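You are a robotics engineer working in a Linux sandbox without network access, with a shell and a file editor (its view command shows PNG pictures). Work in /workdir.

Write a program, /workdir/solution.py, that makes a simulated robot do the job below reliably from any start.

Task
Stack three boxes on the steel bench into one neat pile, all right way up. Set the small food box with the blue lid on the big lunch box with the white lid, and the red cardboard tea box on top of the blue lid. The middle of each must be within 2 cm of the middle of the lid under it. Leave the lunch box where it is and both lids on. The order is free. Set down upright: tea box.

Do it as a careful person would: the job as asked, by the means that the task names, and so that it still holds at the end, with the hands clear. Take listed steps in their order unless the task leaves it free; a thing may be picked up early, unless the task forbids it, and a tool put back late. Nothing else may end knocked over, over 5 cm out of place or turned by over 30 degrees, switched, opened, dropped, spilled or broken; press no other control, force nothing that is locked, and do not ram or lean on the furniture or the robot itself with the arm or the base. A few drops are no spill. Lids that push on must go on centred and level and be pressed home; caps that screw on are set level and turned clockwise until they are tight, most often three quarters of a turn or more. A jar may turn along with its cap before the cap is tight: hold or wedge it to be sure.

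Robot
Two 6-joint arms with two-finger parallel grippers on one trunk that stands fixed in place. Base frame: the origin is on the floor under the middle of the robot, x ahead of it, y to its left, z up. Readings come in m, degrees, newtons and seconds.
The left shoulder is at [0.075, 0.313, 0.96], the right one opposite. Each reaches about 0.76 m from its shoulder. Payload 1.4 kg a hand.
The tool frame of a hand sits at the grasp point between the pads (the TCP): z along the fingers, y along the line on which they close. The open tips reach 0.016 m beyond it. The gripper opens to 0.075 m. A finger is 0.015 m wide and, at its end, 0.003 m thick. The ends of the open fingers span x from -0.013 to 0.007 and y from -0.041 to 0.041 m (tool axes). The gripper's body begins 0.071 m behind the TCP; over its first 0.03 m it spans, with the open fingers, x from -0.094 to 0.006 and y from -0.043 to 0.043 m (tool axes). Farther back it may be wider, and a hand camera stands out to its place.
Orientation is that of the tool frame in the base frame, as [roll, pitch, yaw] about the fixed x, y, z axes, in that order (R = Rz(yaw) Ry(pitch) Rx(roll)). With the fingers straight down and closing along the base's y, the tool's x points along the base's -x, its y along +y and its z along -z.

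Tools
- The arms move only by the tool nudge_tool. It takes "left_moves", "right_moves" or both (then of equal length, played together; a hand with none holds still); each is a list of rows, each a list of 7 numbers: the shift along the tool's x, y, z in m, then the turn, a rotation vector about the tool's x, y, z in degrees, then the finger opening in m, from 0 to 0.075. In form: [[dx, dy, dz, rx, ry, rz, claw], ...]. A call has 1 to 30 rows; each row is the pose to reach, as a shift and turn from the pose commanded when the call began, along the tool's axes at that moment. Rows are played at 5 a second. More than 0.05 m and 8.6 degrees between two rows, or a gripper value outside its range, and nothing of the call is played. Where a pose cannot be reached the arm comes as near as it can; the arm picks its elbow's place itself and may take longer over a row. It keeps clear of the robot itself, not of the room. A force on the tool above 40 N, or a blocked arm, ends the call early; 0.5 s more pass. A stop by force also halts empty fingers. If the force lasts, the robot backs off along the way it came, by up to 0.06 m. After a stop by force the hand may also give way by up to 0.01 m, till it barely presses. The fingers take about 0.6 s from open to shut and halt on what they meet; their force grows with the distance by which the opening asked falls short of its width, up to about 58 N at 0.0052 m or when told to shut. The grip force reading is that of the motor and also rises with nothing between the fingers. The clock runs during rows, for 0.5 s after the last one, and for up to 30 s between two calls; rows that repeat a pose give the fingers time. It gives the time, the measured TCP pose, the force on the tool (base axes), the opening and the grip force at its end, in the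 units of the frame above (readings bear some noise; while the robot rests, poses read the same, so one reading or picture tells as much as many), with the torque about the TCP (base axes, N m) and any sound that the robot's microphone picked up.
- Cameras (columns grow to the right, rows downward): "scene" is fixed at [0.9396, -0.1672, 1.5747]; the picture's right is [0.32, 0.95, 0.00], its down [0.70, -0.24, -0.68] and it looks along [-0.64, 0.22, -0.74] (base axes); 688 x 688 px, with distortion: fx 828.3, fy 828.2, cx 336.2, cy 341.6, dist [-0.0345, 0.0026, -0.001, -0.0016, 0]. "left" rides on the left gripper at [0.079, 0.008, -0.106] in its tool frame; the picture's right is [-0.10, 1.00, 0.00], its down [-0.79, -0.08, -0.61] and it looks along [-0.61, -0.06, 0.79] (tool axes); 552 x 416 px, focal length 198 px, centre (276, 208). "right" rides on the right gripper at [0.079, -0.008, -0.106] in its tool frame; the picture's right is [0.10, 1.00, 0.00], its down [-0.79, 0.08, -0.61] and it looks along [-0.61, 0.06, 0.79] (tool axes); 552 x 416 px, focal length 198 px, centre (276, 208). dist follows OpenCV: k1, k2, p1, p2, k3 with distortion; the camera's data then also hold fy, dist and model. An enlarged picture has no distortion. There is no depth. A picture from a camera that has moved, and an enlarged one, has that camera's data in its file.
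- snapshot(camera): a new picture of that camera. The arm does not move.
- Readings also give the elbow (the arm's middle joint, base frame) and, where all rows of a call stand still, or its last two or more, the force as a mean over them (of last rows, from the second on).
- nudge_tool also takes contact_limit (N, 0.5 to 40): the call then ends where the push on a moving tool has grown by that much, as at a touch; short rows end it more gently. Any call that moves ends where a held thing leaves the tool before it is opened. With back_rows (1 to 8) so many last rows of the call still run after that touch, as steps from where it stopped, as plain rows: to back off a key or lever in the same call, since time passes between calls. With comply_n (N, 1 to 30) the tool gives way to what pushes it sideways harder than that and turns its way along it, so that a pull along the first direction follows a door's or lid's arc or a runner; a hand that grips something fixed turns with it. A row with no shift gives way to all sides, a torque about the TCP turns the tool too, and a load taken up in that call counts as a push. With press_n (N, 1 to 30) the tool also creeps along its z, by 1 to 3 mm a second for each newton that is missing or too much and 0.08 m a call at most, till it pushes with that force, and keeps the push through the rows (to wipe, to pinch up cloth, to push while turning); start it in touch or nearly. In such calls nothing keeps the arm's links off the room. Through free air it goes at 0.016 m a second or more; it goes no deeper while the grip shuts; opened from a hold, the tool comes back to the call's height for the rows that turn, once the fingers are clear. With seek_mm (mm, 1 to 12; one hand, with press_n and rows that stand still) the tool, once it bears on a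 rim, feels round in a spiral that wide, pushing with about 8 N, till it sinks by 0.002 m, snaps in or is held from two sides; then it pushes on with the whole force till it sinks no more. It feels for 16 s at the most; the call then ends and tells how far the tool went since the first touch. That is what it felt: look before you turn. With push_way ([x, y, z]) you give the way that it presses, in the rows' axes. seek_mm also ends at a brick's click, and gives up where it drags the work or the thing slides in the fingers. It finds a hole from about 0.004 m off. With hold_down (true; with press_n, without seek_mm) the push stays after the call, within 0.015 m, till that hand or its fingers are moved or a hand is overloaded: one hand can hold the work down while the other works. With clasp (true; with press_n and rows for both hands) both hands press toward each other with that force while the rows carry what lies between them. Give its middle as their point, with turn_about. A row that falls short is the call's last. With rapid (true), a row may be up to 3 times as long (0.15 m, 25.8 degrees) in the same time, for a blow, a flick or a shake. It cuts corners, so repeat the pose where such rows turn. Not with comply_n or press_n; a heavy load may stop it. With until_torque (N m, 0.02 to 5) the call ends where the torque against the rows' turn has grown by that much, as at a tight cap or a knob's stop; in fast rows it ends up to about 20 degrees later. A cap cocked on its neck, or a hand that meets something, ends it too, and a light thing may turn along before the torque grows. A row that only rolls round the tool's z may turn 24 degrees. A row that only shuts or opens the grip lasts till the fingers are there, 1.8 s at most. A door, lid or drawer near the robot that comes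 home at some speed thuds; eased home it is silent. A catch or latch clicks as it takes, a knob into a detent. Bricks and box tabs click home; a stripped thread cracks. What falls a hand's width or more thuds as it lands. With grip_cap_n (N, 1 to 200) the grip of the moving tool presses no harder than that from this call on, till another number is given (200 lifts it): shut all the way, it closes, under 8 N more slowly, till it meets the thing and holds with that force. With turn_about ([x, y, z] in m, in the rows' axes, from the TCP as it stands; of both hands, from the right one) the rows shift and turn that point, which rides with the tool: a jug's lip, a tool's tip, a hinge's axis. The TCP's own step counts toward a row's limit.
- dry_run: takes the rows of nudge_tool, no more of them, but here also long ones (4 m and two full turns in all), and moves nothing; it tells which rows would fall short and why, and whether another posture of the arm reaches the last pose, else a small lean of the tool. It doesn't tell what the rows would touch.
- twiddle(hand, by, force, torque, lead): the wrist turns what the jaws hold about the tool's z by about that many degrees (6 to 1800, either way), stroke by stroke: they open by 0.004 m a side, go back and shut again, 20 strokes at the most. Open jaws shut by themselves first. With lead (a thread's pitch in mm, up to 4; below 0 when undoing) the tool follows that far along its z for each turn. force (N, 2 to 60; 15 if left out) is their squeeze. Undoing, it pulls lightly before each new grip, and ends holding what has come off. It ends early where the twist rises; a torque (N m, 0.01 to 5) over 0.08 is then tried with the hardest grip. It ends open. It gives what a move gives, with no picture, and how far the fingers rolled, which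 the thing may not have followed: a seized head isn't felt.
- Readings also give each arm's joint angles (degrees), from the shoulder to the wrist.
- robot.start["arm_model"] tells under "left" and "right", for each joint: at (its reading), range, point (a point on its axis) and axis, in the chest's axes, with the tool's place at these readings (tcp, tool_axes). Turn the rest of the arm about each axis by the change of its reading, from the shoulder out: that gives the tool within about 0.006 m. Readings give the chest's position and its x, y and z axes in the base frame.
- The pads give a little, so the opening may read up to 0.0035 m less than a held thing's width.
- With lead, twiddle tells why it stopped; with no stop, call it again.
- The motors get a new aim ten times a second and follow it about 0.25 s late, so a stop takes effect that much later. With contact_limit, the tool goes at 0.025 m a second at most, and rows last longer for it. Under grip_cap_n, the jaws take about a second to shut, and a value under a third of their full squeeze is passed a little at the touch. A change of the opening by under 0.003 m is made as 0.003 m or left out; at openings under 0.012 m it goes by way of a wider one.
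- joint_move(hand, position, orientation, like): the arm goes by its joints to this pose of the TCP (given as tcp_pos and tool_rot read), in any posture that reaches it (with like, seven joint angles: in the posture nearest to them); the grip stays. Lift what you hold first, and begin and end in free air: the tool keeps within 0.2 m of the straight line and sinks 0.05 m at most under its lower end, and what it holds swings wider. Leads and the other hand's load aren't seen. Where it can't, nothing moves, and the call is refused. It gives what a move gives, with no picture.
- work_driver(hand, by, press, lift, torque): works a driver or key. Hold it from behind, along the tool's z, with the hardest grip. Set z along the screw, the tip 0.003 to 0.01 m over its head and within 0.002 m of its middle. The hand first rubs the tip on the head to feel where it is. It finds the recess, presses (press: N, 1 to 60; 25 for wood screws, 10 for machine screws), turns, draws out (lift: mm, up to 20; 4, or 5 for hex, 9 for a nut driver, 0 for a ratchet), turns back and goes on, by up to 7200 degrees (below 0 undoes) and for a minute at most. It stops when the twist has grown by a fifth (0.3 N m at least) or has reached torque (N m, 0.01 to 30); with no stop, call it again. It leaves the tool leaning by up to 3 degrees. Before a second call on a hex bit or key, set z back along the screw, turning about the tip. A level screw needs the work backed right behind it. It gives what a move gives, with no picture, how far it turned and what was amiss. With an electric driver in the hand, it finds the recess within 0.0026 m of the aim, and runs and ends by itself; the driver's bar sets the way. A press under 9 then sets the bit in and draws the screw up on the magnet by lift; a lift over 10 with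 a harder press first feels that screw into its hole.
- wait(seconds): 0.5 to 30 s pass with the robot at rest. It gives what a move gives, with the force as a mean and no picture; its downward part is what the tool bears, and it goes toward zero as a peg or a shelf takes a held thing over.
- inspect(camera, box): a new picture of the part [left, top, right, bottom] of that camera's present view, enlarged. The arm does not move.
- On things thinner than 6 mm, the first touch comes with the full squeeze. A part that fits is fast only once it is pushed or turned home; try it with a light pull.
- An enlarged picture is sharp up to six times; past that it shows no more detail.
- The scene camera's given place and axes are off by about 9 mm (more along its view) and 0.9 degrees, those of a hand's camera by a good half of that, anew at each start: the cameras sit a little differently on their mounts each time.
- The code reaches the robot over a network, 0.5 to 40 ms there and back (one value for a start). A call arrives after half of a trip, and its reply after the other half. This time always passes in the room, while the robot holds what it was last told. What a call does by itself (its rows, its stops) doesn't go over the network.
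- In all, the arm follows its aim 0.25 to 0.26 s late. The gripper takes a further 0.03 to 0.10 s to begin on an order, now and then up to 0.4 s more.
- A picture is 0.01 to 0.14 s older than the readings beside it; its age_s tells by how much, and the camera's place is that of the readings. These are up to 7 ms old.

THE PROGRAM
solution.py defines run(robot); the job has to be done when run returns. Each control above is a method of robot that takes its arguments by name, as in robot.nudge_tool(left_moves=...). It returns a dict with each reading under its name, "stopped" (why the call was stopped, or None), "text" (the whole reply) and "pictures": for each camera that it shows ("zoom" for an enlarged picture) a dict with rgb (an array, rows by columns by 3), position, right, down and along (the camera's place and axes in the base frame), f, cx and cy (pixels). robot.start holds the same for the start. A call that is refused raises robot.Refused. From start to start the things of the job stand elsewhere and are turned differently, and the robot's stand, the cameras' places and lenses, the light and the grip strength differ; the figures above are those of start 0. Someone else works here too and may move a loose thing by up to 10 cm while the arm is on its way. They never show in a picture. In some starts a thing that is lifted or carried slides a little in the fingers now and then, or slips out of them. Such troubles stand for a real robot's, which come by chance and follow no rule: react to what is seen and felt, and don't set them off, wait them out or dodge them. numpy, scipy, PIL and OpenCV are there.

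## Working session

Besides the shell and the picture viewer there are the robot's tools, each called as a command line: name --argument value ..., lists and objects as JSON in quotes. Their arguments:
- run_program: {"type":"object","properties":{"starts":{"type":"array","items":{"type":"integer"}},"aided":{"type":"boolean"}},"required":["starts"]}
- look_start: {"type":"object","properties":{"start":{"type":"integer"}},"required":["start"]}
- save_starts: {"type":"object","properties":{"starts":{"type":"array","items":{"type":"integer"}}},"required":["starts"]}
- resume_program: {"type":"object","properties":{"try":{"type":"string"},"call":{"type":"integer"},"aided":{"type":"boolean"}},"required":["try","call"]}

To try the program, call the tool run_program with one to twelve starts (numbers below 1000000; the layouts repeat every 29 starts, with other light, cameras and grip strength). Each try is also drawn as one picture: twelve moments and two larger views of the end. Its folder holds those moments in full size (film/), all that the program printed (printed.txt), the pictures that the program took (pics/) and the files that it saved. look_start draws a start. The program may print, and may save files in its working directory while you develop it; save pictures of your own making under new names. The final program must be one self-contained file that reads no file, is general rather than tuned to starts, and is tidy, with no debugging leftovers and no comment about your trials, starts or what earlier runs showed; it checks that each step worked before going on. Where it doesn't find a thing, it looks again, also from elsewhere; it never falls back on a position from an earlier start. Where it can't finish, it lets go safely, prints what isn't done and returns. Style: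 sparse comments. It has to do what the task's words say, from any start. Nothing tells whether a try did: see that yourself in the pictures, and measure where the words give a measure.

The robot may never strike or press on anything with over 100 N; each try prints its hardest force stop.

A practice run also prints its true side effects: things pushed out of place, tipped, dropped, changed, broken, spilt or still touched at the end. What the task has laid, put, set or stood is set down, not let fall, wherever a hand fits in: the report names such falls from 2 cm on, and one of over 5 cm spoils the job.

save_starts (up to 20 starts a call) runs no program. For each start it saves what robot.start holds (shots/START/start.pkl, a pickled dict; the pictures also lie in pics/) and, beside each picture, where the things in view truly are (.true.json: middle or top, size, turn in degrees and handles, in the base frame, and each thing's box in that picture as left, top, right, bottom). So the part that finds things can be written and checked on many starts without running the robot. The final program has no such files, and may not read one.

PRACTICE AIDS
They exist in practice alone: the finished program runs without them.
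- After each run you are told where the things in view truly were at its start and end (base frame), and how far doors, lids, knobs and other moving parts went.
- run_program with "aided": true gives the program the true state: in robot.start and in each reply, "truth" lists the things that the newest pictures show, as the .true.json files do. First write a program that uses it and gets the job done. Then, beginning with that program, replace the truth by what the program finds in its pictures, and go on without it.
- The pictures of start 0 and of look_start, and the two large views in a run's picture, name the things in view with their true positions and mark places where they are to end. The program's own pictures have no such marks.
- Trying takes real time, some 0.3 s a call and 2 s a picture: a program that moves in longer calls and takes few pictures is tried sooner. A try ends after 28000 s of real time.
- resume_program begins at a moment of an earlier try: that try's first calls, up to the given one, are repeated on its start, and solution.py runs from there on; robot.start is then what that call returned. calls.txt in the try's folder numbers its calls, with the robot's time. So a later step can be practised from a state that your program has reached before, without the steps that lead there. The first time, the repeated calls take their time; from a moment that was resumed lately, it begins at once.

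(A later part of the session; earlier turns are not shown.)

```bash
cd /workdir && cat src/head.py src/vision.py
```

```text
"""Stack the food box on the lunch box and the tea box on the food box."""
import copy
import itertools
from collections import namedtuple
from contextlib import suppress

import cv2
import numpy as np
from scipy.ndimage import gaussian_filter1d
from scipy.spatial.transform import Rotation

BENCH = 0.80
HIGH = 1.04
OPEN = 0.075
SAG = 0.018
TIP = np.array([0.0, 0.0, 0.016])
UP = np.array([0.0, 0.0, 1.0])
HANDS = ("left", "right")


def turn(degrees):
    return Rotation.from_rotvec(degrees, degrees=True).as_matrix()


def rotvec(R):
    return Rotation.from_matrix(R).as_rotvec(degrees=True)


def wrap(angle, period=180.0):
    return (angle + period / 2) % period - period / 2


class Pose:
    def __init__(self, p, R=np.eye(3)):
        self.p, self.R = np.array(p, float), np.array(R, float)

    @classmethod
    def upright(cls, x, y, z, yaw):
        return cls([x, y, z], turn([0, 0, yaw]))

    def __mul__(self, other):
        return Pose(self(other.p), self.R @ other.R)

    def __call__(self, points):
        return np.asarray(points, float) @ self.R.T + self.p

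    def inv(self):
        return Pose(-self.R.T @ self.p, self.R.T)

    def shifted(self, d):
        return Pose(self.p + d, self.R)

    def turned(self, R, about):
        return Pose(about + R @ (self.p - about), R @ self.R)

    def toward(self, other, share):
        return Pose(self.p + share * (other.p - self.p), turn(share * rotvec(other.R @ self.R.T)) @ self.R)

    @property
    def yaw(self):
        return np.degrees(np.arctan2(self.R[1, 0], self.R[0, 0]))

    @property
    def tilt(self):
        return np.degrees(np.arccos(np.clip(self.R[2, 2], -1, 1)))


ORIGIN = Pose([0, 0, 0])


def ring(half_length, half_width, radius, z, steps=6):
    points = []
    for k, (sx, sy) in enumerate([(1, 1), (-1, 1), (-1, -1), (1, -1)]):
        for a in np.radians(90 * k + np.linspace(0, 90, steps)):
            points.append([sx * (half_length - radius) + radius * np.cos(a),
                           sy * (half_width - radius) + radius * np.sin(a), z])
    return np.array(points)


class Shape:
    """The coloured skin of a thing, lofted through rings from the bottom up."""

    def __init__(self, colour, rings, capped=True, blind=None):
        self.colour, self.blind = colour, blind
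        self.points = np.vstack(rings)
        self.half = np.abs(self.points[:, :2]).max(0)
        self.height = self.points[:, 2].max()
        n = len(rings[0])
        self.faces = [[k * n + i, k * n + (i + 1) % n, (k + 1) * n + (i + 1) % n, (k + 1) * n + i]
                      for k in range(len(rings) - 1) for i in range(n)]
        if capped:
            self.faces.append(list(range(len(self.points) - n, len(self.points))))
        corners = [self.points[f] for f in self.faces]
        self.centres = np.array([c.mean(0) for c in corners])
        self.normals = np.array([np.cross(c, np.roll(c, -1, 0)).sum(0) for c in corners])
        owner = {(a, b): k for k, f in enumerate(self.faces) for a, b in zip(f, f[1:] + f[:1])}
        self.edges = np.array([(a, b, k, owner.get((b, a), -1)) for (a, b), k in owner.items()])

    def facing(self, eye):
        return ((eye - self.centres) * self.normals).sum(1) > 0

    def outline(self, eye, spacing):
        """Points and directions along the border of the faces that are seen from eye."""
        front = np.append(self.facing(eye), False)
        edges = self.edges[front[self.edges[:, 2]] & ~front[self.edges[:, 3]]]
        a, d = self.points[edges[:, 0]], self.points[edges[:, 1]] - self.points[edges[:, 0]]
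        length = np.linalg.norm(d, axis=1)
        ends = np.cumsum(length)
        s = np.arange(spacing / 2, ends[-1] if len(ends) else 0, spacing)
        k = np.searchsorted(ends, s)
        along = d[k] / length[k, None]
        points = a[k] + along * (s - ends[k] + length[k])[:, None]
        if self.colour == "white":
            # A shaded skirt leaves the edge of the bright top as the only clear one.
            low = points[:, 2] < self.height - RIM + 1e-6
            points, along = np.vstack([points, points[low] + UP * (RIM - 0.003)]), np.vstack([along, along[low]])
        shown = ~self.blind(*np.abs(points.T))
        return points[shown], along[shown]


def lid(colour, length, width, top, tab):
    a, b, r = length / 2, width / 2, CORNER
    rings = [ring(a - inset, b - inset, r - inset, top - depth)
             for inset, depth in [(0, RIM), (0, 0.004), (0.001, 0.0012), (0.004, 0)]]
    return Shape(colour, rings, blind=lambda x, y, z: (y < tab) & (x > a - 0.01) & (z < top - 0.012))


def finger(side, opening):
    rings = []
    for z, back, thick in [(-0.070, -0.094, 0.023), (-0.055, -0.094, 0.023), (-0.037, -0.052, 0.016),
                           (-0.012, -0.030, 0.007), (0.016, -0.006, 0.003)]:
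        lo, hi = sorted([side * opening / 2, side * (opening / 2 + thick)])
        rings.append(np.array([[0.006, hi, z], [back, hi, z], [back, lo, z], [0.006, lo, z]]))
    return Shape("dark", rings, blind=lambda x, y, z: z > 0.03)


def block(*spans):
    return np.array(list(itertools.product(*spans)))


def hand_parts(opening):
    """Corner points of convex pieces that make up a hand, in its tool frame."""
    parts = [finger(side, opening).points[k:k + 8] for side in (-1, 1) for k in range(0, 16, 4)]
    return parts + [block((-0.094, 0.007), (-0.052, 0.052), (-0.090, -0.060)),
                    block((-0.075, -0.012), (-0.030, 0.030), (-0.180, -0.090))]


CORNER, RIM, RECESS = 0.029, 0.017, 0.004
SHAPES = {
    "lunch box": lid("white", 0.200, 0.135, 0.070, tab=0.040),
    "food box": lid("blue", 0.170, 0.098, 0.068, tab=0.034),
    "tea box": Shape("red", [ring(0.0685, 0.031, 0.002, 0.001, 2), ring(0.0675, 0.029, 0.002, 0.051, 2),
                             ring(0.067, 0.024, 0.002, 0.077, 2)], capped=False,
                     blind=lambda x, y, z: (x > 0.06) & (y < 0.028) & (z < 0.01)),
}
LUNCH, FOOD, TEA = SHAPES
CAMERA = block((0.070, 0.102), (-0.022, 0.022), (-0.135, -0.103))
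FIXED = [1e-6] * 6
WIDE, FINE = (0.012, 0.008, 0.005, 0.003, 0.002, 0.002), (0.004, 0.003, 0.002, 0.002)
ON_PLANE = [0.03, 0.03, 1e-6, 1e-6, 1e-6, 8]
SWELL = 0.7


def ramp(v, lo, hi):
    return np.clip((v - lo) / (hi - lo), 0, 1)


def balanced(rgb):
    """A picture without its colour cast, with its brightest unclipped parts taken for white."""
    pixels = np.clip(rgb[::3, ::3].reshape(-1, 3), 1, None)
    brightness = pixels.min(1) * (pixels.max(1) < 250)
    bright = pixels[brightness >= np.percentile(brightness, 90)]
    white = np.median(bright / bright[:, 1:2], axis=0)
    return np.minimum(rgb / white, 255 / white.max())


def likeness(colour, rgb):
    r, g, b = rgb[..., 0], rgb[..., 1], rgb[..., 2]
    if colour == "blue":
        return ramp((b - r) / (b + r + 20), 0.02, 0.14) * ramp((b - g) / (b + g + 20), 0.01, 0.045)
    if colour == "red":
        return ramp((r - g) / (r + g + 15), 0.13, 0.38) * ramp((g - b) / (r + 15), 0.18, 0.08)
    if colour == "white":
        return ramp(g, 60, 190) * ramp((rgb.max(-1) - rgb.min(-1)) / (g + 20), 0.30, 0.16)
    return ramp(rgb.mean(-1), 150, 20)


class View:
    """A picture with the pose of its camera (x right, y down, z along the view)."""

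    def __init__(self, picture):
        self.rgb = balanced(np.asarray(picture["rgb"], np.float32))
        self.f = np.array([picture["f"], picture.get("fy", picture["f"])], float)
        self.centre = np.array([picture["cx"], picture["cy"]], float) - 0.5
        self.dist = picture.get("dist")
        axes = np.column_stack([picture["right"], picture["down"], picture["along"]])
        self.pose = Pose(picture["position"], Rotation.from_matrix(axes).as_matrix())
        self.slack, self.pivot = FIXED, None
        self.free = np.ones(self.rgb.shape[:2], np.float32)
        self.likes = {shape.colour: likeness(shape.colour, self.rgb[::2, ::2]) for shape in SHAPES.values()}

    def camera(self):
        return Body(self.pose, self.slack, pivot=self.pivot)

    def at(self, pose):
        view = copy.copy(self)
        view.pose = pose
        return view

    def project(self, points, pose=None):
        d = (pose or self.pose).inv()(points)
        uv = d[..., :2] / np.maximum(d[..., 2:], 1e-3)
        if self.dist is not None:
            k1, k2, p1, p2, _ = self.dist
            x, y = np.clip(uv[..., 0], -1, 1), np.clip(uv[..., 1], -1, 1)
            r2 = x * x + y * y
            k = k1 * r2 + k2 * r2 * r2
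            uv = uv + np.stack([x * k + 2 * p1 * x * y + p2 * (r2 + 2 * x * x),
                                y * k + p1 * (r2 + 2 * y * y) + 2 * p2 * x * y], -1)
        return np.clip(uv * self.f + self.centre, -2e4, 2e4)

    def on_plane(self, pixel, z):
        ray = self.pose.R @ np.append((pixel - self.centre) / self.f, 1.0)
        return self.pose.p + ray * (z - self.pose.p[2]) / min(ray[2], -1e-3)

    def sample(self, image, pixels):
        pixels = pixels.astype(np.float32)
        return cv2.remap(image, pixels[..., 0], pixels[..., 1], cv2.INTER_LINEAR)

    def without(self, hulls):
        view = copy.copy(self)
        view.free = self.free.copy()
        for points in hulls:
            view.hide(points)
        return view

    def hide(self, points, margin=2):
        points = points[self.pose.inv()(points)[:, 2] > 0.01]
        if len(points) > 2:
            hull = cv2.convexHull(self.project(points).astype(np.int32))
            cv2.fillConvexPoly(self.free, hull, 0.0)
            cv2.polylines(self.free, [hull], True, 0.0, 2 * margin + 1)

    def silhouette(self, shape, pose, camera=None):
        """The shape's pixels, at half the picture's size."""
        camera = camera or self.pose
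        mask = np.zeros(self.free[::2, ::2].shape, np.uint8)
        if camera.inv()(pose(shape.points))[:, 2].min() < 0.02:
            return mask
        pixels = np.round(self.project(pose(shape.points), camera) * 4).astype(np.int32)
        for k in np.flatnonzero(shape.facing(pose.inv()(camera.p))):
            cv2.fillConvexPoly(mask, pixels[shape.faces[k]], 1, shift=3)
        return mask


def find_edges(view, camera, shape, pose, reach):
    """Search for the colour's edge across the outline.

    Returns, for each point: its place, the way across, a pixel's size there, the distance to the edge,
    how clear the edge is and how well the point is in view.
    """
    local, along = shape.outline(pose.inv()(camera.p), 0.003)
    points = pose(local)
    if len(points) == 0:
        return points, points, *np.zeros((4, 0))
    pixels = view.project(points, camera)
    slopes = np.stack([view.project(points + 1e-4 * e, camera) - pixels for e in np.eye(3)], -1) / 1e-4
    tangent = np.einsum("nij,nj->ni", slopes, along @ pose.R.T)
    length = np.linalg.norm(tangent, axis=1) + 1e-9
    tangent /= length[:, None]
    normal = np.column_stack([-tangent[:, 1], tangent[:, 0]])
    gradient = np.einsum("ni,nij->nj", normal, slopes)
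    scale = np.linalg.norm(gradient, axis=1) + 1e-9
    pitch = np.clip(0.0005 * scale, 0.5, 1.5)
    half = int(np.clip(reach * np.median(scale / pitch), 3, 60))
    steps = np.arange(-half - 5, half + 6)
    line = pixels[:, None] + (steps[None] * pitch[:, None])[..., None] * normal[:, None]
    rgb = sum(view.sample(view.rgb, line + k * (pitch[:, None] * tangent)[:, None]) for k in (-3, -1.5, 0, 1.5, 3)) / 5
    free = view.sample(view.free, line) > 0.99
    like = likeness(shape.colour, rgb)
    change = np.linalg.norm(gaussian_filter1d(rgb, 1.0, axis=1, order=1), axis=2)
    i = np.arange(5, len(steps) - 5)
    inside = (like[:, i - 3] + like[:, i - 5]) / 2
    drop = inside - (like[:, i + 3] + like[:, i + 5]) / 2
    strength = change[:, i] ** 2 / (change[:, i] ** 2 + 20)
    score = strength * inside * (0.5 + 0.5 * np.clip(3 * drop, -1, 1) if shape.colour == "white" else drop)
    score *= (change[:, i] >= change[:, i - 1]) & (change[:, i] >= change[:, i + 1])
    score *= free[:, i - 5] & free[:, i] & free[:, i + 5]
    best = (score * (1 - 0.5 * (steps[i] / half) ** 2)).argmax(1)
    rows, j = np.arange(len(best)), best + 5
    lo, mid, hi = change[rows, j - 1], change[rows, j], change[rows, j + 1]
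    offset = (steps[j] + np.clip(0.5 * (lo - hi) / np.minimum(lo - 2 * mid + hi, -1e-6), -0.5, 0.5)) * pitch
    seen = free[:, half + 5] * np.clip(length / scale, 0, 1)
    clear = ramp(score[rows, best], 0.04, 0.22) * seen
    return points, gradient / scale[:, None], 1 / scale, offset / scale, clear, seen


class Body:
    """A pose that a fit may adjust, about a pivot and within a slack in x, y, z (m) and about them (degrees).

    Pose, pivot, slack and the likeliest pose are given in the frame of the body that carries this one.
    """

    def __init__(self, pose, slack=FIXED, carrier=None, pivot=None, likeliest=None):
        self.local, self.carrier, self.likeliest = pose, carrier, likeliest or pose
        self.slack = np.array(slack) * np.repeat([1, np.pi / 180], 3)
        self.pivot = np.zeros(3) if pivot is None else self.likeliest.inv()(pivot)
        self.chain = [self] + (carrier.chain if carrier else [])

    @property
    def frame(self):
        return self.carrier.pose if self.carrier else ORIGIN

    @property
    def pose(self):
        return self.frame * self.local

    def strain(self):
        shift = self.local(self.pivot) - self.likeliest(self.pivot)
        return np.append(shift, np.radians(rotvec(self.local.R @ self.likeliest.R.T))) / self.slack

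    def sway(self, points, ways):
        """How far points that ride on this body go along their ways for each slack's worth of change."""
        R = self.frame.R
        return np.hstack([ways @ R, np.cross(points - self.pose(self.pivot), ways) @ R]) * self.slack

    def adjust(self, step):
        step = step * self.slack
        self.local = self.local.turned(turn(np.degrees(step[3:])), self.local(self.pivot)).shifted(step[:3])


def fit(sights, reaches=WIDE):
    """Adjust cameras and things to the pictures' edges; a sight is (view, camera, shape, thing).

    Returns, for each sight, how many points of the outline met an edge and how many were in view.
    """
    bodies = list(dict.fromkeys(body for _, camera, _, thing in sights for body in camera.chain + thing.chain))
    for reach in reaches:
        rows, gaps, weights, spans = [], [], [], []
        for (view, camera, shape, thing), own in zip(sights, np.eye(len(sights))):
            points, ways, pixel, gap, weight, seen = find_edges(view, camera.pose, shape, thing.pose, reach)
            sways = [((body in thing.chain) - (body in camera.chain)) * body.sway(points, ways) for body in bodies]
            # Blur and glare swell or shrink a whole outline, which must not be taken for a change of distance.
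            rows.append(np.hstack(sways + [np.outer(SWELL * pixel, own)]))
            gaps.append(gap)
            weights.append(weight)
            spans.append(seen)
        J, gap, weight = np.vstack(rows), np.concatenate(gaps), np.concatenate(weights)
        strain = np.concatenate([body.strain() for body in bodies] + [np.zeros(len(sights))])
        step = np.zeros(len(strain))
        for tolerance in reach * np.array([1.0, 0.6, 0.4, 0.3, 0.25, 0.25]):
            w = weight / (1 + ((gap - J @ step) / tolerance) ** 2) ** 2 / max(0.0015, reach / 3) ** 2
            step = np.linalg.solve(J.T @ (J * w[:, None]) + np.eye(len(step)), J.T @ (w * gap) - strain)
        for body, part in zip(bodies, step[:-len(sights)].reshape(-1, 6)):
            body.adjust(part)
    return np.array([[w @ np.exp(-(g / 0.003) ** 4), s.sum()] for g, w, s in zip(gaps, weights, spans)])


def support(counts):
    met, seen = np.reshape(counts, (-1, 2)).sum(0)
    return met / (seen + 15)


def find_lid(view, shape, base, near=None, count=3):
    """Rough upright poses of a lid, best first, from a top view of the picture."""
    cell = 0.003
    xs, ys = np.arange(0.18, 0.82, cell), np.arange(-0.70, 0.60, cell)
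    if near is not None:
        xs, ys = (np.arange(c - 0.3, c + 0.3, cell) for c in near[:2])
    grid = np.stack([*np.meshgrid(xs, ys), np.full((len(ys), len(xs)), base + shape.height - 0.004)], -1)
    pixels = view.project(grid)
    rgb = view.sample(cv2.GaussianBlur(view.rgb, (0, 0), 1.0), pixels)
    free = cv2.erode((view.sample(view.free, pixels) > 0.99).astype(np.float32), np.ones((3, 3)))
    like = likeness(shape.colour, rgb)
    gx, gy = (cv2.Sobel(rgb, cv2.CV_32F, dx, 1 - dx) / 8 for dx in (1, 0))
    size = np.sqrt((gx * gx + gy * gy).sum(2))
    edge = size / (size + 6) * free
    cos2, sin2 = (gx * gx - gy * gy).sum(2) / (size ** 2 + 1), (2 * gx * gy).sum(2) / (size ** 2 + 1)
    plain = ramp(like, 0.1, 0.6 if shape.colour == 'blue' else 1.0) * (1 - ramp(size, 10, 30)) * free
    n = int((np.hypot(*shape.half) + 0.015) / cell)
    u, v = np.meshgrid(*[np.arange(-n, n + 1) * cell] * 2)

    def mean(image, kernel):
        return cv2.filter2D(image, -1, (kernel / np.abs(kernel).sum()).astype(np.float32),
                            borderType=cv2.BORDER_CONSTANT)

    best, best_yaw = np.zeros_like(like), np.zeros_like(like)
    for yaw in range(0, 180, 6):
        d = outline_distance(np.stack([u, v], -1) @ turn([0, 0, yaw])[:2, :2], shape.half, CORNER)
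        rim, core = np.exp(-(d / 0.004) ** 2), 1.0 * (d < -0.006)
        way = 2 * np.arctan2(*np.gradient(d))
        shown = mean(free, core)
        filled = mean(plain, core) / (shown + 0.05)
        border = mean(edge * cos2, rim * np.cos(way)) * np.abs(rim * np.cos(way)).sum() / rim.sum()
        border += mean(edge * sin2, rim * np.sin(way)) * np.abs(rim * np.sin(way)).sum() / rim.sum()
        score = filled ** 2 * np.maximum(border, 0) / (mean(free, rim) + 0.25) * (shown > 0.2)
        best_yaw[score > best] = yaw
        best = np.maximum(best, score)
    if near is not None:
        best *= np.linalg.norm(grid[..., :2] - near[:2], axis=-1) < 0.18
    found, least = [], max(0.02, 0.65 * best.max())
    for _ in range(count):
        i, j = np.unravel_index(best.argmax(), best.shape)
        if best[i, j] > least:
            found.append(Pose.upright(xs[j], ys[i], base, best_yaw[i, j]))
        cv2.circle(best, (int(j), int(i)), 10, 0, -1)
    return found


def outline_distance(xy, half, radius):
    q = np.abs(xy) - (np.asarray(half) - radius)
    return np.linalg.norm(np.maximum(q, 0), axis=-1) + np.minimum(q.max(-1), 0) - radius


def find_tea(view, base):
    """Rough upright poses of the tea box at the largest red patches."""
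    red = cv2.morphologyEx((likeness("red", view.rgb) * view.free > 0.6).astype(np.uint8),
                           cv2.MORPH_CLOSE, np.ones((5, 5), np.uint8))
    _, _, stats, centres = cv2.connectedComponentsWithStats(red)
    areas, found = stats[1:, cv2.CC_STAT_AREA], []
    for k in [k for k in np.argsort(-areas)[:3] if areas[k] > max(60, areas.max() / 5)]:
        x, y, _ = view.on_plane(centres[k + 1], base + 0.045)
        if 0.15 < x < 0.85 and abs(y) < 0.75:
            found += [pose for yaw in range(0, 180, 15) for pose in around(Pose.upright(x, y, base, yaw), 0.06, 0.015)]
    return found


def around(pose, reach, step, angles=(0,)):
    steps = np.arange(-round(reach / step), round(reach / step) + 1) * step
    return [Pose(pose.p + [dx, dy, 0], turn([0, 0, angle]) @ pose.R)
            for dx in steps for dy in steps for angle in angles if np.hypot(dx, dy) <= reach + 1e-6]


def contrast(view, shape, pose):
    """How well the silhouette stands out from its surroundings in the shape's colour."""
    inside = view.silhouette(shape, pose)
    x, y, w, h = cv2.boundingRect(inside)
    window = np.s_[max(y - 6, 0):y + h + 6, max(x - 6, 0):x + w + 6]
    like, free, inside = view.likes[shape.colour][window], view.free[::2, ::2][window], inside[window]
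    outside = (cv2.dilate(inside, np.ones((11, 11), np.uint8)) - inside) * free
    inside = inside * free
    return (like * inside).sum() / (inside.sum() + 50) - (like * outside).sum() / (outside.sum() + 1)


def shortlist(views, shape, poses, count):
    return sorted(poses, key=lambda pose: -sum(contrast(view, shape, pose) for view in views))[:count]


Match = namedtuple("Match", "quality pose cameras", defaults=(0.0, None, None))


def better(favoured, other, margin=1.0):
    return other if other.quality > margin * favoured.quality else favoured


def colour_match(views, cameras, shape, pose):
    """How well the silhouettes are filled with the shape's colour and, for red, how little of it is left over."""
    area = inside = nearby = 0
    for view, camera in zip(views, cameras):
        mask, free = view.silhouette(shape, pose, camera), view.free[::2, ::2]
        like = ramp(view.likes[shape.colour], 0.1, 0.5) * free
        area, inside = area + (mask * free).sum(), inside + (mask * like).sum()
        nearby += (cv2.dilate(mask, np.ones((25, 25), np.uint8)) * like).sum()
    share = inside / (nearby + 1) if shape.colour == "red" else 1
    return ramp(inside / (area + 30), 0.2, 0.6) * ramp(share, 0.3, 0.85)


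def match(views, shape, poses, reaches=WIDE):
    """The best fit of a standing thing from several first guesses."""
    best = Match()
    for guess in poses:
        cameras, thing = [view.camera() for view in views], Body(guess, ON_PLANE)
        counts = fit([(view, camera, shape, thing) for view, camera in zip(views, cameras)], reaches)
        cameras = [camera.pose for camera in cameras]
        quality = support(counts) * colour_match(views, cameras, shape, thing.pose)
        best = better(best, Match(quality, thing.pose, cameras))
    return best
```

```bash
cd /workdir && cat src/arms.py
```

```text
class Trouble(Exception):
    pass


class Arm:
    """One arm: its kinematics, the pose it is told (aim), the pose it reads and the pose it is seen to have."""

    JOINTS = [0, 1, 3, 4, 5, 6]

    def __init__(self, robot, hand):
        self.robot, self.hand, self.side = robot, hand, 1 if hand == "left" else -1
        start = robot.start
        model = start["arm_model"][hand]
        chest = Pose(start["chest position"], np.transpose(start["chest axes"]))
        self.zero, limits, points, axes = (np.array(model[k])[self.JOINTS] for k in ("at", "range", "point", "axis"))
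        self.range = limits + [2, -2]
        self.range[2, 0] = 25
        self.points, self.axes = chest(points), axes @ chest.R.T
        self.tool = chest * Pose(model["tcp"], Rotation.from_matrix(np.transpose(model["tool_axes"])).as_matrix())
        self.note(start)
        self.aim, self.claw = self.read, min(self.width, OPEN)
        self.offset, self.twist = np.zeros(3), np.eye(3)
        self.mount = self.given_mount = self.read.inv() * View(start["pictures"][hand]).pose
        self.parked = False

    def note(self, reply):
        rpy = reply[self.hand + "_tool_rot"]
        self.read = Pose(reply[self.hand + "_tcp_pos"], Rotation.from_euler("xyz", rpy, degrees=True).as_matrix())
        self.width = reply[self.hand + "_width"]
        self.angles = np.array(reply[self.hand + "_joint angles"])[self.JOINTS]

    @property
    def pose(self):
        return self.truly(self.read)

    @pose.setter
    def pose(self, seen):
        self.offset, self.twist = seen.p - self.read.p, self.read.R.T @ seen.R

    def truly(self, reading):
        return Pose(reading.p + self.offset, reading.R @ self.twist)

    def reading(self, pose):
        """What the motors read with the tool truly at this pose."""
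        return Pose(pose.p - self.offset, pose.R @ self.twist.T)

    def forward(self, angles):
        chain, points, axes = ORIGIN, [], []
        for point, axis, R in zip(self.points, self.axes, turn(self.axes * (angles - self.zero)[:, None])):
            points.append(chain(point)), axes.append(chain.R @ axis)
            chain = chain * Pose(point - R @ point, R)
        return chain * self.tool, np.array(points), np.array(axes)

    def solve(self, pose):
        """Joint angles that bring the tool to a pose, or None."""
        goal = self.reading(pose)
        heading = -np.degrees(np.arctan2(*(goal.p - self.points[0])[1::-1]))
        angles = np.array([heading, 20, 110, 0, 90, 0], float)
        for _ in range(40):
            tool, points, axes = self.forward(angles)
            miss = np.concatenate([goal.p - tool.p, 0.2 * np.radians(rotvec(goal.R @ tool.R.T))])
            if np.linalg.norm(miss) < 0.001:
                return angles
            J = np.vstack([np.cross(axes, tool.p - points).T, 0.2 * axes.T])
            step = np.degrees(np.linalg.solve(J.T @ J + 1e-4 * np.eye(6), J.T @ miss))
            angles = np.clip(angles + step * min(1, 25 / np.abs(step).max()), *self.range.T)
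        return None

    def clears_body(self, pose):
        """Whether the camera stays off the shoulder and off the bar that carries it."""
        x, y, z = self.reading(pose)(CAMERA.mean(0)) - self.points[0]
        return np.hypot(x, y) > (0.098 if z < 0.08 else 0.07) and (x > 0.127 or z > -0.024)

    def reaches(self, *poses):
        return all(self.clears_body(pose) and self.solve(pose) is not None for pose in poses)

    def easier(self, pose):
        """The sense of a turn about the vertical that points the fingers more nearly away from the shoulder."""
        return np.sign(np.cross(pose.R[:, 2], pose.p - self.points[0])[2])

    def first_reached(self, poses):
        return next((pose for pose in poses if self.reaches(pose)), None)

    def eased(self, pose):
        """This pose or, if it is out of reach, one turned a little to another heading or lean."""
        angles = sorted(range(-42, 61, 6), key=lambda angle: abs(angle - 1))
        return self.first_reached(raised(pose.turned(turn(UP * angle * self.easier(pose)), pose.p), lean)
                                  for lean in (0, 12, 24) for angle in angles) or pose

    def command(self, control, aim, **arguments):
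        try:
            reply = control(**arguments)
        except self.robot.Refused as refusal:
            raise Trouble(f"the {self.hand} arm can't go there ({refusal})") from None
        self.note(reply)
        stopped = reply["stopped"] or np.linalg.norm(aim.p - self.read.p) > 0.045 and "it fell short"
        self.aim, self.parked = self.read if stopped or "out of reach" in reply["text"] else aim, False
        if stopped:
            raise Trouble(f"the {self.hand} arm was stopped ({stopped})")

    def move(self, aim, claw=None, speed=0.1, rest=1, **options):
        """Take the aim along a straight line, gently at both ends."""
        change = self.aim.inv() * aim
        claw = self.claw if claw is None else claw
        twist = rotvec(change.R)
        rows = int(np.ceil(max(np.linalg.norm(change.p) / (0.2 * speed), np.linalg.norm(twist) / 5, 1)))
        if rows + rest > 30:
            self.move(self.aim.toward(aim, 0.5), claw, speed, rest, **options)
            return self.move(aim, claw, speed, rest, **options)
        shares = [(1 - np.cos(np.pi * min(k / rows, 1))) / 2 for k in range(1, rows + rest + 1)]
        moves = [np.r_[change.p * s, twist * s, self.claw * (1 - s) + claw * s].round(5).tolist() for s in shares]
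        self.claw = claw
        self.command(self.robot.nudge_tool, aim, **{self.hand + "_moves": moves}, **options)

    def shift(self, d, **options):
        self.move(self.aim.shifted(d), **options)

    def go(self, pose, tolerance=0.004, **options):
        """Move straight to a pose, then make up for the distance by which the soft joints trail."""
        if np.linalg.norm(pose.p - self.pose.p) > 0.06:
            for between in [self.pose.toward(pose, share) for share in (0.25, 0.5, 0.75)]:
                if not self.reaches(between):
                    self.move(self.reading(self.eased(between)), **options)
        goal = self.reading(pose)
        way, lag = goal.p - self.read.p, self.aim.p - self.read.p
        lag[2] = lag[2] if abs(way[2]) < 0.002 or way[2] * lag[2] > 0 else 0.004 * np.sign(way[2])
        self.move(goal.shifted(np.clip(lag, [-0.003, -0.003, -0.018], [0.003, 0.003, 0.018])), **options)
        for _ in range(4):
            miss = goal.p - self.read.p
            if np.linalg.norm(miss) < tolerance:
                break
            lag = np.clip(self.aim.p + miss - goal.p, -0.025, 0.025)
            self.move(goal.shifted(lag), speed=0.04)

    def lower(self, z):
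        """Sink in small steps toward a height at which something should bear the hand, till it stops following."""
        stalls = 0
        while self.pose.p[2] > z - 0.008 and stalls < 2 and self.read.p[2] - self.aim.p[2] < 0.025:
            before = self.pose.p[2]
            self.shift(-UP * np.clip(before - z - 0.006, 0.004, 0.02), speed=0.02)
            stalled = before - self.pose.p[2] < 0.0015
            stalls += stalled * (1 if before < z + 0.012 else 0.3)

    def rise(self, z):
        if self.pose.p[2] < z - 0.02:
            self.move(self.reading(self.eased(self.pose.shifted(UP * (z - self.pose.p[2])))))

    def swing(self, pose):
        """Go by the joints, through free air."""
        goal, angles = self.reading(pose), self.solve(pose)
        if angles is None:
            raise Trouble(f"the {self.hand} arm can't reach")
        self.command(self.robot.joint_move, goal, hand=self.hand, position=goal.p.tolist(),
                     orientation=Rotation.from_matrix(goal.R).as_euler("xyz", degrees=True).tolist(),
                     like=np.insert(angles, 2, 0).tolist())

    def park(self):
        if not self.parked:
            self.rise(HIGH)
            self.offset[2] = 0
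            self.swing(self.truly(pointing([0.20, 0.52 * self.side, HIGH], 60 * self.side, 12)))
            self.parked = True

    def outlook(self, point):
        """A pose from which the camera looks down at a point from the shoulder's side, past the fingers; or None."""
        heading = np.degrees(np.arctan2(*(point - self.points[0])[1::-1]))
        camera = np.append((point - turn(UP * heading) @ [0.29, 0, 0])[:2], BENCH + 0.33)
        tools = (pointing(camera, heading + 32 * self.side, lean) for lean in range(28, 53, 4))
        return self.first_reached(tool.shifted(-tool.R @ self.mount.p) for tool in tools)

    def view(self):
        view = View(self.robot.snapshot(camera=self.hand)["pictures"][self.hand])
        self.read = view.pose * self.given_mount.inv()
        view.pose, view.pivot = self.pose * self.mount, self.pose.p
        return view

    def hulls(self):
        return [self.pose(part) for part in hand_parts(self.width)]

    def links(self):
        joints, cube = self.forward(self.angles)[1][1:] + self.offset, block(*[(-0.04, 0.04)] * 3)
        return [np.vstack([a + cube, b + cube]) for a, b in zip(joints, joints[1:])]

    def calibrate(self):
        """Find where the camera sits on the hand from the outline of the open fingers, against changing backgrounds."""
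        brightest = 0
        for k, (x, y) in enumerate([(0.28, 0.20), (0.36, 0.16), (0.32, 0.28), (0.30, 0.10)]):
            self.swing(pointing([x, y * self.side, HIGH], -15 * self.side, 10))
            view, camera = self.view(), Body(self.given_mount, [0.005] * 3 + [0.6] * 3)
            brightest = view.rgb = np.maximum(brightest, view.rgb)
            counts = fit([(view, camera, finger(side, self.width), Body(ORIGIN)) for side in (-1, 1)])
            if k and min(map(support, counts)) > 0.4:
                self.mount = camera.pose
                return


def pointing(position, heading, lean, roll=0):
    """A tool pose whose fingers lean from straight down toward a heading, with the camera beneath them."""
    return Pose(position, turn([0, 0, heading]) @ turn([0, -lean, 0]) @ np.diag([-1.0, 1, -1]) @ turn([0, 0, roll]))


def raised(tool, angle):
    """A tool pose with the fingers turned in their own planes, away from the camera."""
    return tool * Pose([0, 0, 0], turn([0, -angle, 0]))


def clearance(tool, opening, things):
    """The least distance of a hand from the bench and from the given things."""
    points = tool([a + (b - a) * s for part in hand_parts(opening) + [CAMERA]
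                   for a, b in itertools.combinations(part, 2) for s in (0, 0.33, 0.67, 1)])
    least = points[:, 2].min() - BENCH
    for name, pose in things.items():
        local = pose.inv()(points)
        beside = outline_distance(local[:, :2], SHAPES[name].half + 0.002, 0.003 if name == TEA else CORNER)
        least = min(least, np.maximum(beside, local[:, 2] - SHAPES[name].height).min())
    return least
```

```bash
cd /workdir && cat src/job.py
```

```text
# choices: (tool pose, the box's pose in the jaws, cost); way and the tool poses are given in the box's own frame.
Grip = namedtuple("Grip", "hand opening force widths choices way stages vantage tilts")


def rim_grips():
    """The food box is wider than the jaws, so a nearly level hand pinches the rim of a long side."""
    tip = np.array([0.006, 0.012 - SHAPES[FOOD].half[1], SHAPES[FOOD].height - RIM / 2])
    for dip, heading in itertools.product(range(12, 37, 4), (60, 52, 72, 90)):
        tool = pointing(tip, heading, 90 - dip, -90)
        flat = pointing(tip - [0, 0.003, 0], heading, 90, -90)
        yield tool.shifted(-tool.R @ TIP), flat.shifted(-flat.R @ TIP).inv(), 0


def straddle_grips():
    """The tea box narrows toward its top, so the fingers reach as far down its sides as there is room."""
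    leans = (50, 54, 58, 42, 34, 26, 18)
    for higher, aside, lean in itertools.product((0, 0.008, 0.016, 0.023), (0, 0.003, -0.003), leans):
        tool = pointing([-0.025, 0, 0.040 + higher], 0, lean)
        yield tool.shifted([0, aside, 0]), tool.inv(), 0.35 * higher + 0.5 * abs(aside)


def rim_vantage(box, tool):
    return box * tool.shifted([0, -0.045, 0.11])


def straddle_vantage(box, tool):
    on_pile = box.p[2] > BENCH + 0.1
    return box * (pointing([-0.14, 0, 0.11], 0, 46) if on_pile else pointing([-0.095, 0, 0.165], 0, 32))


GRIPS = {
    FOOD: Grip(hand="left", opening=0.044, force=30, widths=(0.011, 0.026), choices=list(rim_grips()),
               way=lambda tool: np.array([0, 1.0, 0]), stages=(0.04, 0.024), vantage=rim_vantage,
               tilts=range(6, 34, 3)),
    TEA: Grip(hand="right", opening=OPEN, force=30, widths=(0.042, 0.069), choices=list(straddle_grips()),
              way=lambda tool: tool.R[:, 2], stages=(0.085, 0.056), vantage=straddle_vantage, tilts=(0, -4, 4)),
}
PILE = ((FOOD, LUNCH), (TEA, FOOD))
LEAST_QUALITY = {LUNCH: 0.35, FOOD: 0.3, TEA: 0.15}
HALF_TURN = Pose.upright(0, 0, 0, 180)
FOOT = block((-0.07, 0.07), (-0.033, 0.033), (0,))
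IN_JAWS = [0.008, 0.0015, 0.008, 2.5, 8, 2.5]
SLIDES = [(0, 0, 0), (0.012, 0, 0), (-0.012, 0, 0), (0, 0.012, 0), (0, -0.012, 0), (0, 0, 12), (0, 0, -12)]
STRAYS = block(*[np.arange(-3, 4) * 0.012] * 3)
STEADY = [0.002, 0.002, 1e-6, 1e-6, 1e-6, 1]
LOOSE = [0.006, 0.006, 1e-6, 1e-6, 1e-6, 2]
SCENE_SLACK = [0.012, 0.012, 0.025, 0.9, 0.9, 0.9]
HAND_SLACK = [1e-6, 1e-6, 0.006, 3, 3, 3]
FAR_SLACK = [0.015, 0.015, 0.01, 3, 3, 3]
NEAR_SLACK = [0.003, 0.003, 0.004, 0.8, 0.8, 0.8]
HOLDING_SLACK = [0.010, 0.010, 0.006, 3, 3, 3]
HOVER = 0.022
AHEAD = np.array([0.48, 0.0, BENCH])


def seat(name, pose):
    """Where a box stands when it is set squarely on the lid of this one."""
    return pose.shifted(UP * (SHAPES[name].height - (RECESS if name == LUNCH else 0)))


def beside(name, pose, other):
    """How far the middle of another thing lies outside the outline of this one."""
    return outline_distance(pose.inv()(other.p)[:2], SHAPES[name].half, CORNER)


def apart(a, b):
    return np.linalg.norm((a.p - b.p)[:2])


def difference(a, b):
    """How far the ends of a box lie apart in two of its poses, roughly."""
    return np.linalg.norm(a.p - b.p) + 0.0012 * abs(wrap(a.yaw - b.yaw))


def in_front(view, name, pose, things):
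    """The hulls of the other things that may hide a part of this one."""
    def hides(other):
        if abs(other.p[2] - pose.p[2]) > 0.03:
            return other.p[2] > pose.p[2]
        return apart(other, view.pose) < apart(pose, view.pose)

    return [other(SHAPES[n].points) for n, other in things.items() if n != name and hides(other)]


def track(views, name, things, reach):
    """Look for a box within some reach of where it is expected, giving that place the benefit of the doubt."""
    shape, guess = SHAPES[name], things[name]
    views = [view.without(in_front(view, name, guess, things)) for view in views]
    best = match(views, shape, around(guess, 0.012, 0.012))
    if all(view.slack is FIXED for view in views):
        best = better(match(views, shape, [guess], FINE), best, 1.2)
    if best.quality < LEAST_QUALITY[name] + 0.25:
        guesses = around(guess, reach, 0.02, (0,) if reach < 0.06 else range(-45, 46, 15))
        best = better(best, match(views, shape, shortlist(views, shape, guesses, 50 if name == LUNCH else 20)), 1.3)
    return best


def search(views, name, lids, last):
    """Look all over the pictures for a box that stands on the bench or on one of the given lids."""
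    shape, best = SHAPES[name], Match()
    views = [view.without([]) for view in views]
    for view in views if name != TEA else []:
        cover = sum(likeness(colour, view.rgb) > 0.6 for colour in {"blue", "red"} - {shape.colour})
        cover = cv2.morphologyEx(cover.astype(np.uint8), cv2.MORPH_OPEN, np.ones((5, 5), np.uint8))
        view.free *= cv2.dilate(cover, np.ones((3, 3), np.uint8)) == 0
    for under in [None, *lids]:
        base = BENCH if under is None else seat(under, lids[under]).p[2]
        guesses = [seat(under, lids[under])] if under else []
        for view in views:
            if name == TEA:
                guesses += shortlist(views, shape, find_tea(view, base), 6)
            else:
                guesses += find_lid(view, shape, base, last.p if name == LUNCH and last else None)
        for guess in guesses:
            near = [n for n, pose in lids.items() if beside(n, pose, guess) < (0 if under == n else 0.02)]
            if (near[-1] if near else None) == under:
                masked = [view.without(in_front(view, name, guess, lids)) for view in views]
                best = better(best, match(masked, shape, [guess]))
    return best


def scan(views, expected):
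    """The boxes that the pictures show."""
    found = {}
    for k, name in enumerate(SHAPES):
        things = {**expected, **found}
        best = track(views, name, things, 0.04) if name in expected else Match()
        if best.quality < LEAST_QUALITY[name] + 0.2:
            lids = {n: things[n] for n in list(SHAPES)[:k] if n in things}
            best = better(best, search(views, name, lids, expected.get(name)), 1.3)
        if best.quality > LEAST_QUALITY[name]:
            found[name] = best.pose
    return found


def unhidden(view, things):
    """For each box, the view with the others that stand in front of it masked out."""
    return {name: view.without(in_front(view, name, pose, things)) for name, pose in things.items()}


def refine(view, camera, things, reaches, anchor=None):
    """Fit a camera and the standing boxes together, of which one may be held in place.

    Returns the boxes' poses and the counts of their outlines.
    """
    slack = LOOSE if anchor in things else ON_PLANE
    bodies = {name: Body(pose, FIXED if name == anchor else slack) for name, pose in things.items()}
    counts = fit([(masked, camera, SHAPES[name], bodies[name])
                  for name, masked in unhidden(view.at(camera.pose), things).items()], reaches)
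    return {name: body.pose for name, body in bodies.items()}, counts


def align(view, things, anchor, slack, span=12):
    """The pose of a hand's camera at which known boxes fit its picture best, or None; and how well the anchor fits."""
    def standing_out(guess):
        return sum(contrast(masked, SHAPES[n], things[n]) for n, masked in unhidden(view.at(guess), things).items())

    angles = itertools.product(range(-span, span + 1, 2), repeat=2)
    guesses = [view.pose * Pose([0, 0, 0], turn([a, b, 0])) for a, b in angles]
    least, best = 0.3, (None, 0.0)
    for guess in [view.pose] + sorted(guesses, key=standing_out)[-10:]:
        camera = Body(guess, slack, pivot=view.pivot, likeliest=view.pose)
        refine(view, camera, things, WIDE[:3], anchor)
        counts = refine(view, camera, things, (0.005, 0.003, 0.003), anchor)[1]
        if support(counts) > least:
            least, best = support(counts), (camera.pose, support(counts[list(things).index(anchor)]))
    return best


class Job:
    """The boxes' poses are kept in the scene camera's frame; each arm knows how it stands to that frame."""

    def __init__(self, robot):
        self.robot = robot
        self.arms = {hand: Arm(robot, hand) for hand in HANDS}
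        self.at, self.seen, self.failed_grips = {}, {}, []
        self.scene = self.watcher = self.held = self.gripped = self.way_out = None

    def prepare(self):
        for arm in self.arms.values():
            arm.rise(HIGH - 0.02)
            arm.move(arm.aim, OPEN, rest=3)
        for arm in reversed(self.arms.values()):
            arm.calibrate()
            arm.park()
        view = self.look()[0]
        self.at, camera = scan([view], {}), Body(view.pose, SCENE_SLACK)
        if self.at:
            self.at = refine(view, camera, self.at, WIDE[1:])[0]
        self.scene = camera.pose

    def other(self, arm):
        return self.arms["left" if arm.hand == "right" else "right"]

    def hand_view(self, arm):
        other = self.other(arm)
        return arm.view().without(arm.hulls() + ([] if other.parked else other.hulls() + other.links()))

    def look(self):
        """Pictures from the cameras that stand still, with the arms masked out."""
        view = View(self.robot.snapshot(camera="scene")["pictures"]["scene"])
        view.pose = self.scene or view.pose
        view = view.without([hull for arm in self.arms.values() for hull in arm.hulls() + arm.links()])
        return [view] + ([self.hand_view(self.watcher)] if self.watcher else [])

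    def outlook(self, arm, aside):
        return arm.outlook((self.at[LUNCH].p if LUNCH in self.at else AHEAD) + [0, aside * arm.side, 0])

    def watch(self, arm, aside=0.0):
        """Make a hand the second steady camera, and tie it to the scene by the boxes that both see."""
        pose = self.outlook(arm, aside)
        if pose and self.watcher is arm and apart(pose, arm.pose) < 0.06:
            return
        self.watcher = None
        for each in self.arms.values():
            each.park()
        self.notice(scan(self.look(), self.at))
        pose = self.outlook(arm, aside)
        if pose is None:
            return
        arm.swing(pose)
        arm.move(arm.aim, 0.02, rest=3)
        close = self.hand_view(arm)
        camera = self.at and align(close, self.at, min(self.at, key=list(SHAPES).index), FAR_SLACK)[0]
        if camera:
            arm.pose, self.watcher = camera * arm.mount.inv(), arm
        else:
            close.slack = HAND_SLACK
            self.notice(scan([close], self.at))
            arm.park()

    def notice(self, found):
        """Take note of the boxes that are new or have moved."""
        self.at.update({name: pose for name, pose in found.items()
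                        if name not in self.at or difference(pose, self.at[name]) > 0.012})

    def survey(self):
        """Find all boxes; a missing one is looked for from elsewhere."""
        for aside, hand in itertools.product((0, 0.2, -0.08), ("right", "left")):
            with suppress(Trouble):
                self.watch(self.arms[hand], aside)
            self.seen = scan(self.look(), self.at)
            self.at.update(self.seen)
            if len(self.seen) == len(SHAPES):
                return
        raise Trouble("no upright " + " or ".join(name for name in SHAPES if name not in self.seen) + " is to be seen")

    def follow(self, views, name):
        """Take note if the steady cameras show that a standing box has moved. Returns how well they see it."""
        best = track(views, name, self.at, 0.13)
        if best.quality > LEAST_QUALITY[name]:
            self.notice({name: best.pose})
        return best.quality

    def locate(self, arm, name):
        """Measure the hand against the boxes from above. Returns whether the named one is where it was expected."""
        before = self.at[name]
        self.follow(self.look(), name)
        close = self.hand_view(arm)
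        camera = align(close, self.at, name, FAR_SLACK)[0] or close.pose
        arm.pose = camera * arm.mount.inv()
        return self.follow([close.at(camera)], name) > LEAST_QUALITY[name] and difference(self.at[name], before) < 0.02

    def home_in(self, arm, name):
        """Correct the hand's pose from close by, where its camera tells less about distance and heading."""
        before = self.at[name]
        self.follow(self.look(), name)
        camera, quality = align(self.hand_view(arm), self.at, name, NEAR_SLACK, span=6)
        if quality < LEAST_QUALITY[name] or difference(self.at[name], before) > 0.02:
            raise Trouble(f"the {name} has moved")
        arm.pose = camera * arm.mount.inv()

    def check_hold(self, arm, name, under=None):
        """Measure how a box sits in the jaws and where it is, and find the lid that it is going to."""
        views, close = self.look(), arm.view()
        if not self.holds(arm, name):
            raise Trouble(f"the {name} left the fingers")
        shape, self.at[name] = SHAPES[name], arm.pose * self.held
        if under and self.follow(views, under) < LEAST_QUALITY[under] / 2:
            raise Trouble(f"the {under} is not where it was")
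        jaws = close.without(arm.hulls()[-2 if name == TEA else 0:])
        standing = {n: view for n, view in unhidden(close.without(arm.hulls()), self.at).items() if n != name}
        places = shortlist(views, shape, [self.at[name].shifted(d) for d in STRAYS], 4)
        guesses = [(arm.pose, Pose([dx, 0, dz], turn([0, angle, 0])) * self.held) for dx, dz, angle in SLIDES]
        fits = []
        for tool, held in guesses + [(place * self.held.inv(), self.held) for place in places]:
            hand = Body(tool, HOLDING_SLACK, likeliest=arm.pose.shifted(-UP * arm.offset[2] / 2))
            box, eye = Body(held, IN_JAWS, hand, TIP / 2, self.gripped), Body(arm.mount, FIXED, hand)
            counts = fit([(jaws, eye, shape, box)] + [(view, view.camera(), shape, box) for view in views]
                         + [(view, eye, SHAPES[n], Body(self.at[n], STEADY if n == under else LOOSE))
                            for n, view in standing.items()])
            fits.append((support(counts) * (1 if fits else 1.05), support(counts[1:]), hand.pose, box.local))
        quality, confirmed, hand, held = max(fits, key=lambda result: result[0])
        if under and confirmed < 0.2:
            raise Trouble(f"the {name} is not to be seen over its place")
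        if quality > 0.3:
            arm.pose, self.held = hand, held
        self.at[name] = arm.pose * self.held

    def holds(self, arm, name):
        least, most = GRIPS[name].widths
        return arm.claw == 0 and least < arm.width < most

    def plan_setting(self, name, held, goal, hover=HOVER):
        """Tool poses with the box just touching its place and with it standing, as square as the arm allows.

        Also returns by how many degrees they are out of square.
        """
        grip, arm = GRIPS[name], self.arms[GRIPS[name].hand]
        outward = goal.p - arm.points[0]
        goal = max(goal, goal * HALF_TURN, key=lambda box: (box * held.inv()).R[:2, 2] @ outward[:2])
        easier = arm.easier(goal * held.inv())
        for twist, tilt in sorted(itertools.product(range(0, 41, 5), grip.tilts), key=lambda t: t[0] + 2 * abs(t[1])):
            box = goal * Pose.upright(0, 0, 0, twist * easier)
            flat = box * held.inv()
            axis = np.cross(UP, flat.R[:, 2])
            tilted = box.turned(turn(axis * tilt / np.linalg.norm(axis)), box(UP * held.inv().p[2]))
            tool = tilted.shifted(UP * (goal.p[2] - tilted(FOOT)[:, 2].min())) * held.inv()
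            stood = tool.shifted(UP * (flat.p[2] - tool.p[2]))
            if arm.reaches(tool.shifted(UP * (hover + SAG)), stood):
                return tool, stood, twist + abs(tilt)
        raise Trouble(f"the place for the {name} is out of reach")

    def plan_grip(self, name, goal):
        """The tool's pose on the box and the box's pose in the jaws, for a grip that also serves at the goal."""
        grip, arm = GRIPS[name], self.arms[GRIPS[name].hand]
        others = {n: pose for n, pose in self.at.items() if n != name}
        outward = self.at[name].p - arm.points[0]
        least, best = np.inf, None
        for (tool, held, cost), box in itertools.product(grip.choices, (self.at[name], self.at[name] * HALF_TURN)):
            cost += 0.002 * sum(np.allclose(held.R, failed.R) for failed in self.failed_grips)
            poses = [box * tool, box * tool.shifted(-grip.way(tool) * grip.stages[1])]
            if cost > least - 0.0005 or poses[0].R[:2, 2] @ outward[:2] < 0 or not arm.reaches(*poses):
                continue
            room = min(clearance(pose, grip.opening, others) for pose in poses)
            try:
                skew = self.plan_setting(name, held, goal)[2]
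            except Trouble:
                continue
            cost += max(0.006 - room, 0) + 0.0003 * max(skew - 2 * grip.tilts[0], 0)
            if room > -0.010 and cost < least:
                least, best = cost, (box, tool, held)
        if best is None:
            raise Trouble(f"the hand can't get at the {name}")
        self.at[name], tool, held = best
        return tool, held

    def pick(self, name, goal):
        grip, arm = GRIPS[name], self.arms[GRIPS[name].hand]
        for higher in (0, 0.02, 0.045):
            tool, held = self.plan_grip(name, goal)
            vantage = grip.vantage(self.at[name], tool).shifted(UP * higher)
            if arm.parked:
                arm.swing(arm.eased(vantage.shifted(UP * max(HIGH - vantage.p[2], 0))))
            arm.go(arm.eased(vantage), 0.01, claw=grip.opening)
            if self.locate(arm, name):
                break
        else:
            raise Trouble(f"the {name} is not where it was")
        way = grip.way(tool)
        self.way_out = -self.at[name].R @ way
        self.failed_grips.append(held)
        for back in grip.stages:
            arm.go(arm.eased(self.at[name] * tool.shifted(-way * back)), 0.003)
            self.home_in(arm, name)
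        arm.go(self.at[name] * tool.shifted(-way * back * 0.8), 0.003)
        arm.go(self.at[name] * tool, 0.006, speed=0.03)
        arm.move(arm.aim, 0.0, rest=7, grip_cap_n=grip.force)
        if not self.holds(arm, name):
            raise Trouble(f"the fingers missed the {name}")
        self.held = self.gripped = self.failed_grips.pop()

    def lift(self, arm, z):
        """Raise the held box till its lowest corner is at this height."""
        low = (arm.pose * self.held)(FOOT)[:, 2].min()
        if low < z - 0.005:
            arm.go(arm.pose.shifted(UP * (z - low)), 0.008, speed=0.07)

    def carry(self, name, under, goal):
        """Bring the held box over its place, checking on both. Returns the place."""
        arm = self.arms[GRIPS[name].hand]
        clear = max(pose.p[2] + SHAPES[n].height for n, pose in self.at.items() if n not in (name, TEA)) + 0.04
        self.lift(arm, clear)
        hover = max(clear - goal.p[2], HOVER)
        tool = self.plan_setting(name, self.held, goal, hover)[0].shifted(UP * hover)
        for _ in range(6):
            arm.go(tool, 0.004)
            self.check_hold(arm, name, under)
            goal = seat(under, self.at[under]) if under else goal
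            tool = self.plan_setting(name, self.held, goal)[0].shifted(UP * HOVER)
            if apart(tool, arm.pose) < 0.005 and np.linalg.norm(rotvec(tool.R @ arm.pose.R.T)) < 6:
                break
        return goal

    def set_down(self, name, goal):
        grip, arm = GRIPS[name], self.arms[GRIPS[name].hand]
        box = arm.pose * self.held
        arm.shift((goal.p - box(UP * self.held.inv().p[2])) * [1, 1, 0] - UP * 0.005, speed=0.02)
        box = arm.pose * self.held
        arm.lower(arm.pose.p[2] - box(FOOT)[:, 2].min() + goal.p[2])
        way = box.R @ grip.way(self.held.inv())
        self.way_out = -np.append(way[:2], 0) / np.linalg.norm(way[:2])
        drop = np.clip(arm.pose.p[2] - goal.p[2] - self.held.inv().p[2], 0, 0.03)
        arm.move(arm.aim.shifted(-UP * drop), grip.opening, speed=0.012, rest=3)
        self.at[name], self.held = Pose.upright(*goal.p, box.yaw), None

    def withdraw(self, name):
        grip, arm = GRIPS[name], self.arms[GRIPS[name].hand]
        way, self.held, self.way_out = self.way_out, None, None
        if arm.claw < grip.opening:
            arm.move(arm.aim, grip.opening, rest=3)
        if way is not None:
            start, far = arm.pose, way * (grip.stages[0] + 0.005) + UP * 0.005
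            exits = [raised(start.shifted(far), 0)]
            if name == TEA:
                exits += [raised(start.shifted(d), lean) for lean in (10, 20) for d in (far, UP * 0.055)]
            clear = next((pose for pose in exits if arm.reaches(pose, pose.shifted(UP * 0.01))), exits[0])
            arm.go(start.shifted((clear.p - start.p) / 4), 0.005, speed=0.03)
            arm.go(clear, 0.02, speed=0.06)
        arm.park()

    def put_back(self, name, origin):
        """Return a box that is still in the jaws to where it stood or, failing that, lower it where it is."""
        arm = self.arms[GRIPS[name].hand]
        with suppress(Trouble):
            arm.move(arm.aim, rest=4)
            if self.holds(arm, name):
                return self.set_down(name, self.carry(name, None, origin))
        with suppress(Trouble):
            if self.holds(arm, name):
                arm.lower(BENCH + self.held.inv().p[2])
        self.at[name] = origin

    def transfer(self, name, under, goal):
        """Set a box on the lid of another or, with no lid named, at a place on the bench."""
        arm = self.arms[GRIPS[name].hand]
        with suppress(Trouble):
            self.watch(self.other(arm))
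        try:
            self.pick(name, goal)
            origin, self.way_out = self.at[name], None
            try:
                self.lift(arm, origin.p[2] + 0.02)
                self.check_hold(arm, name)
                self.set_down(name, self.carry(name, under, goal))
            except Trouble:
                self.put_back(name, origin)
                raise
        finally:
            self.withdraw(name)

    def offset(self, name, under):
        """How far a box was last seen from the middle of the lid it stands on; infinite if it stands elsewhere."""
        if name not in self.seen or under not in self.seen:
            return np.inf
        goal = seat(under, self.seen[under])
        return apart(self.seen[name], goal) if abs(self.seen[name].p[2] - goal.p[2]) < 0.01 else np.inf

    def next_move(self, tries):
        """The box to move next and the lid it goes on, if any."""
        covered = self.offset(TEA, FOOD) < np.inf
        if self.offset(FOOD, LUNCH) > (0.018 if covered or tries[FOOD] > 2 else 0.013):
            return (TEA, None) if covered else (FOOD, LUNCH)
        if self.offset(TEA, FOOD) > (0.018 if tries[TEA] > 2 else 0.013):
            return TEA, FOOD
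        return None, None

    def stack(self):
        self.prepare()
        self.survey()
        tries, tea_home = {FOOD: 0, TEA: 0}, self.at[TEA]
        for _ in range(8):
            name, under = self.next_move(tries)
            if name is None:
                return
            tries[name] += 1
            try:
                self.transfer(name, under, seat(under, self.at[under]) if under else tea_home)
            except Trouble as trouble:
                print(f"Looking again: {trouble}.")
            self.survey()


def run(robot):
    job = Job(robot)
    try:
        job.stack()
    except Trouble as trouble:
        print(f"Giving up: {trouble}.")
    for arm in job.arms.values():
        with suppress(Trouble):
            arm.park()
    for name, under in PILE:
        if job.offset(name, under) < 0.02:
            print(f"Done: the {name} stands on the {under}, {job.offset(name, under) * 1000:.0f} mm from the middle.")
        else:
            print(f"Not done: the {name} does not stand on the middle of the {under}.")
```

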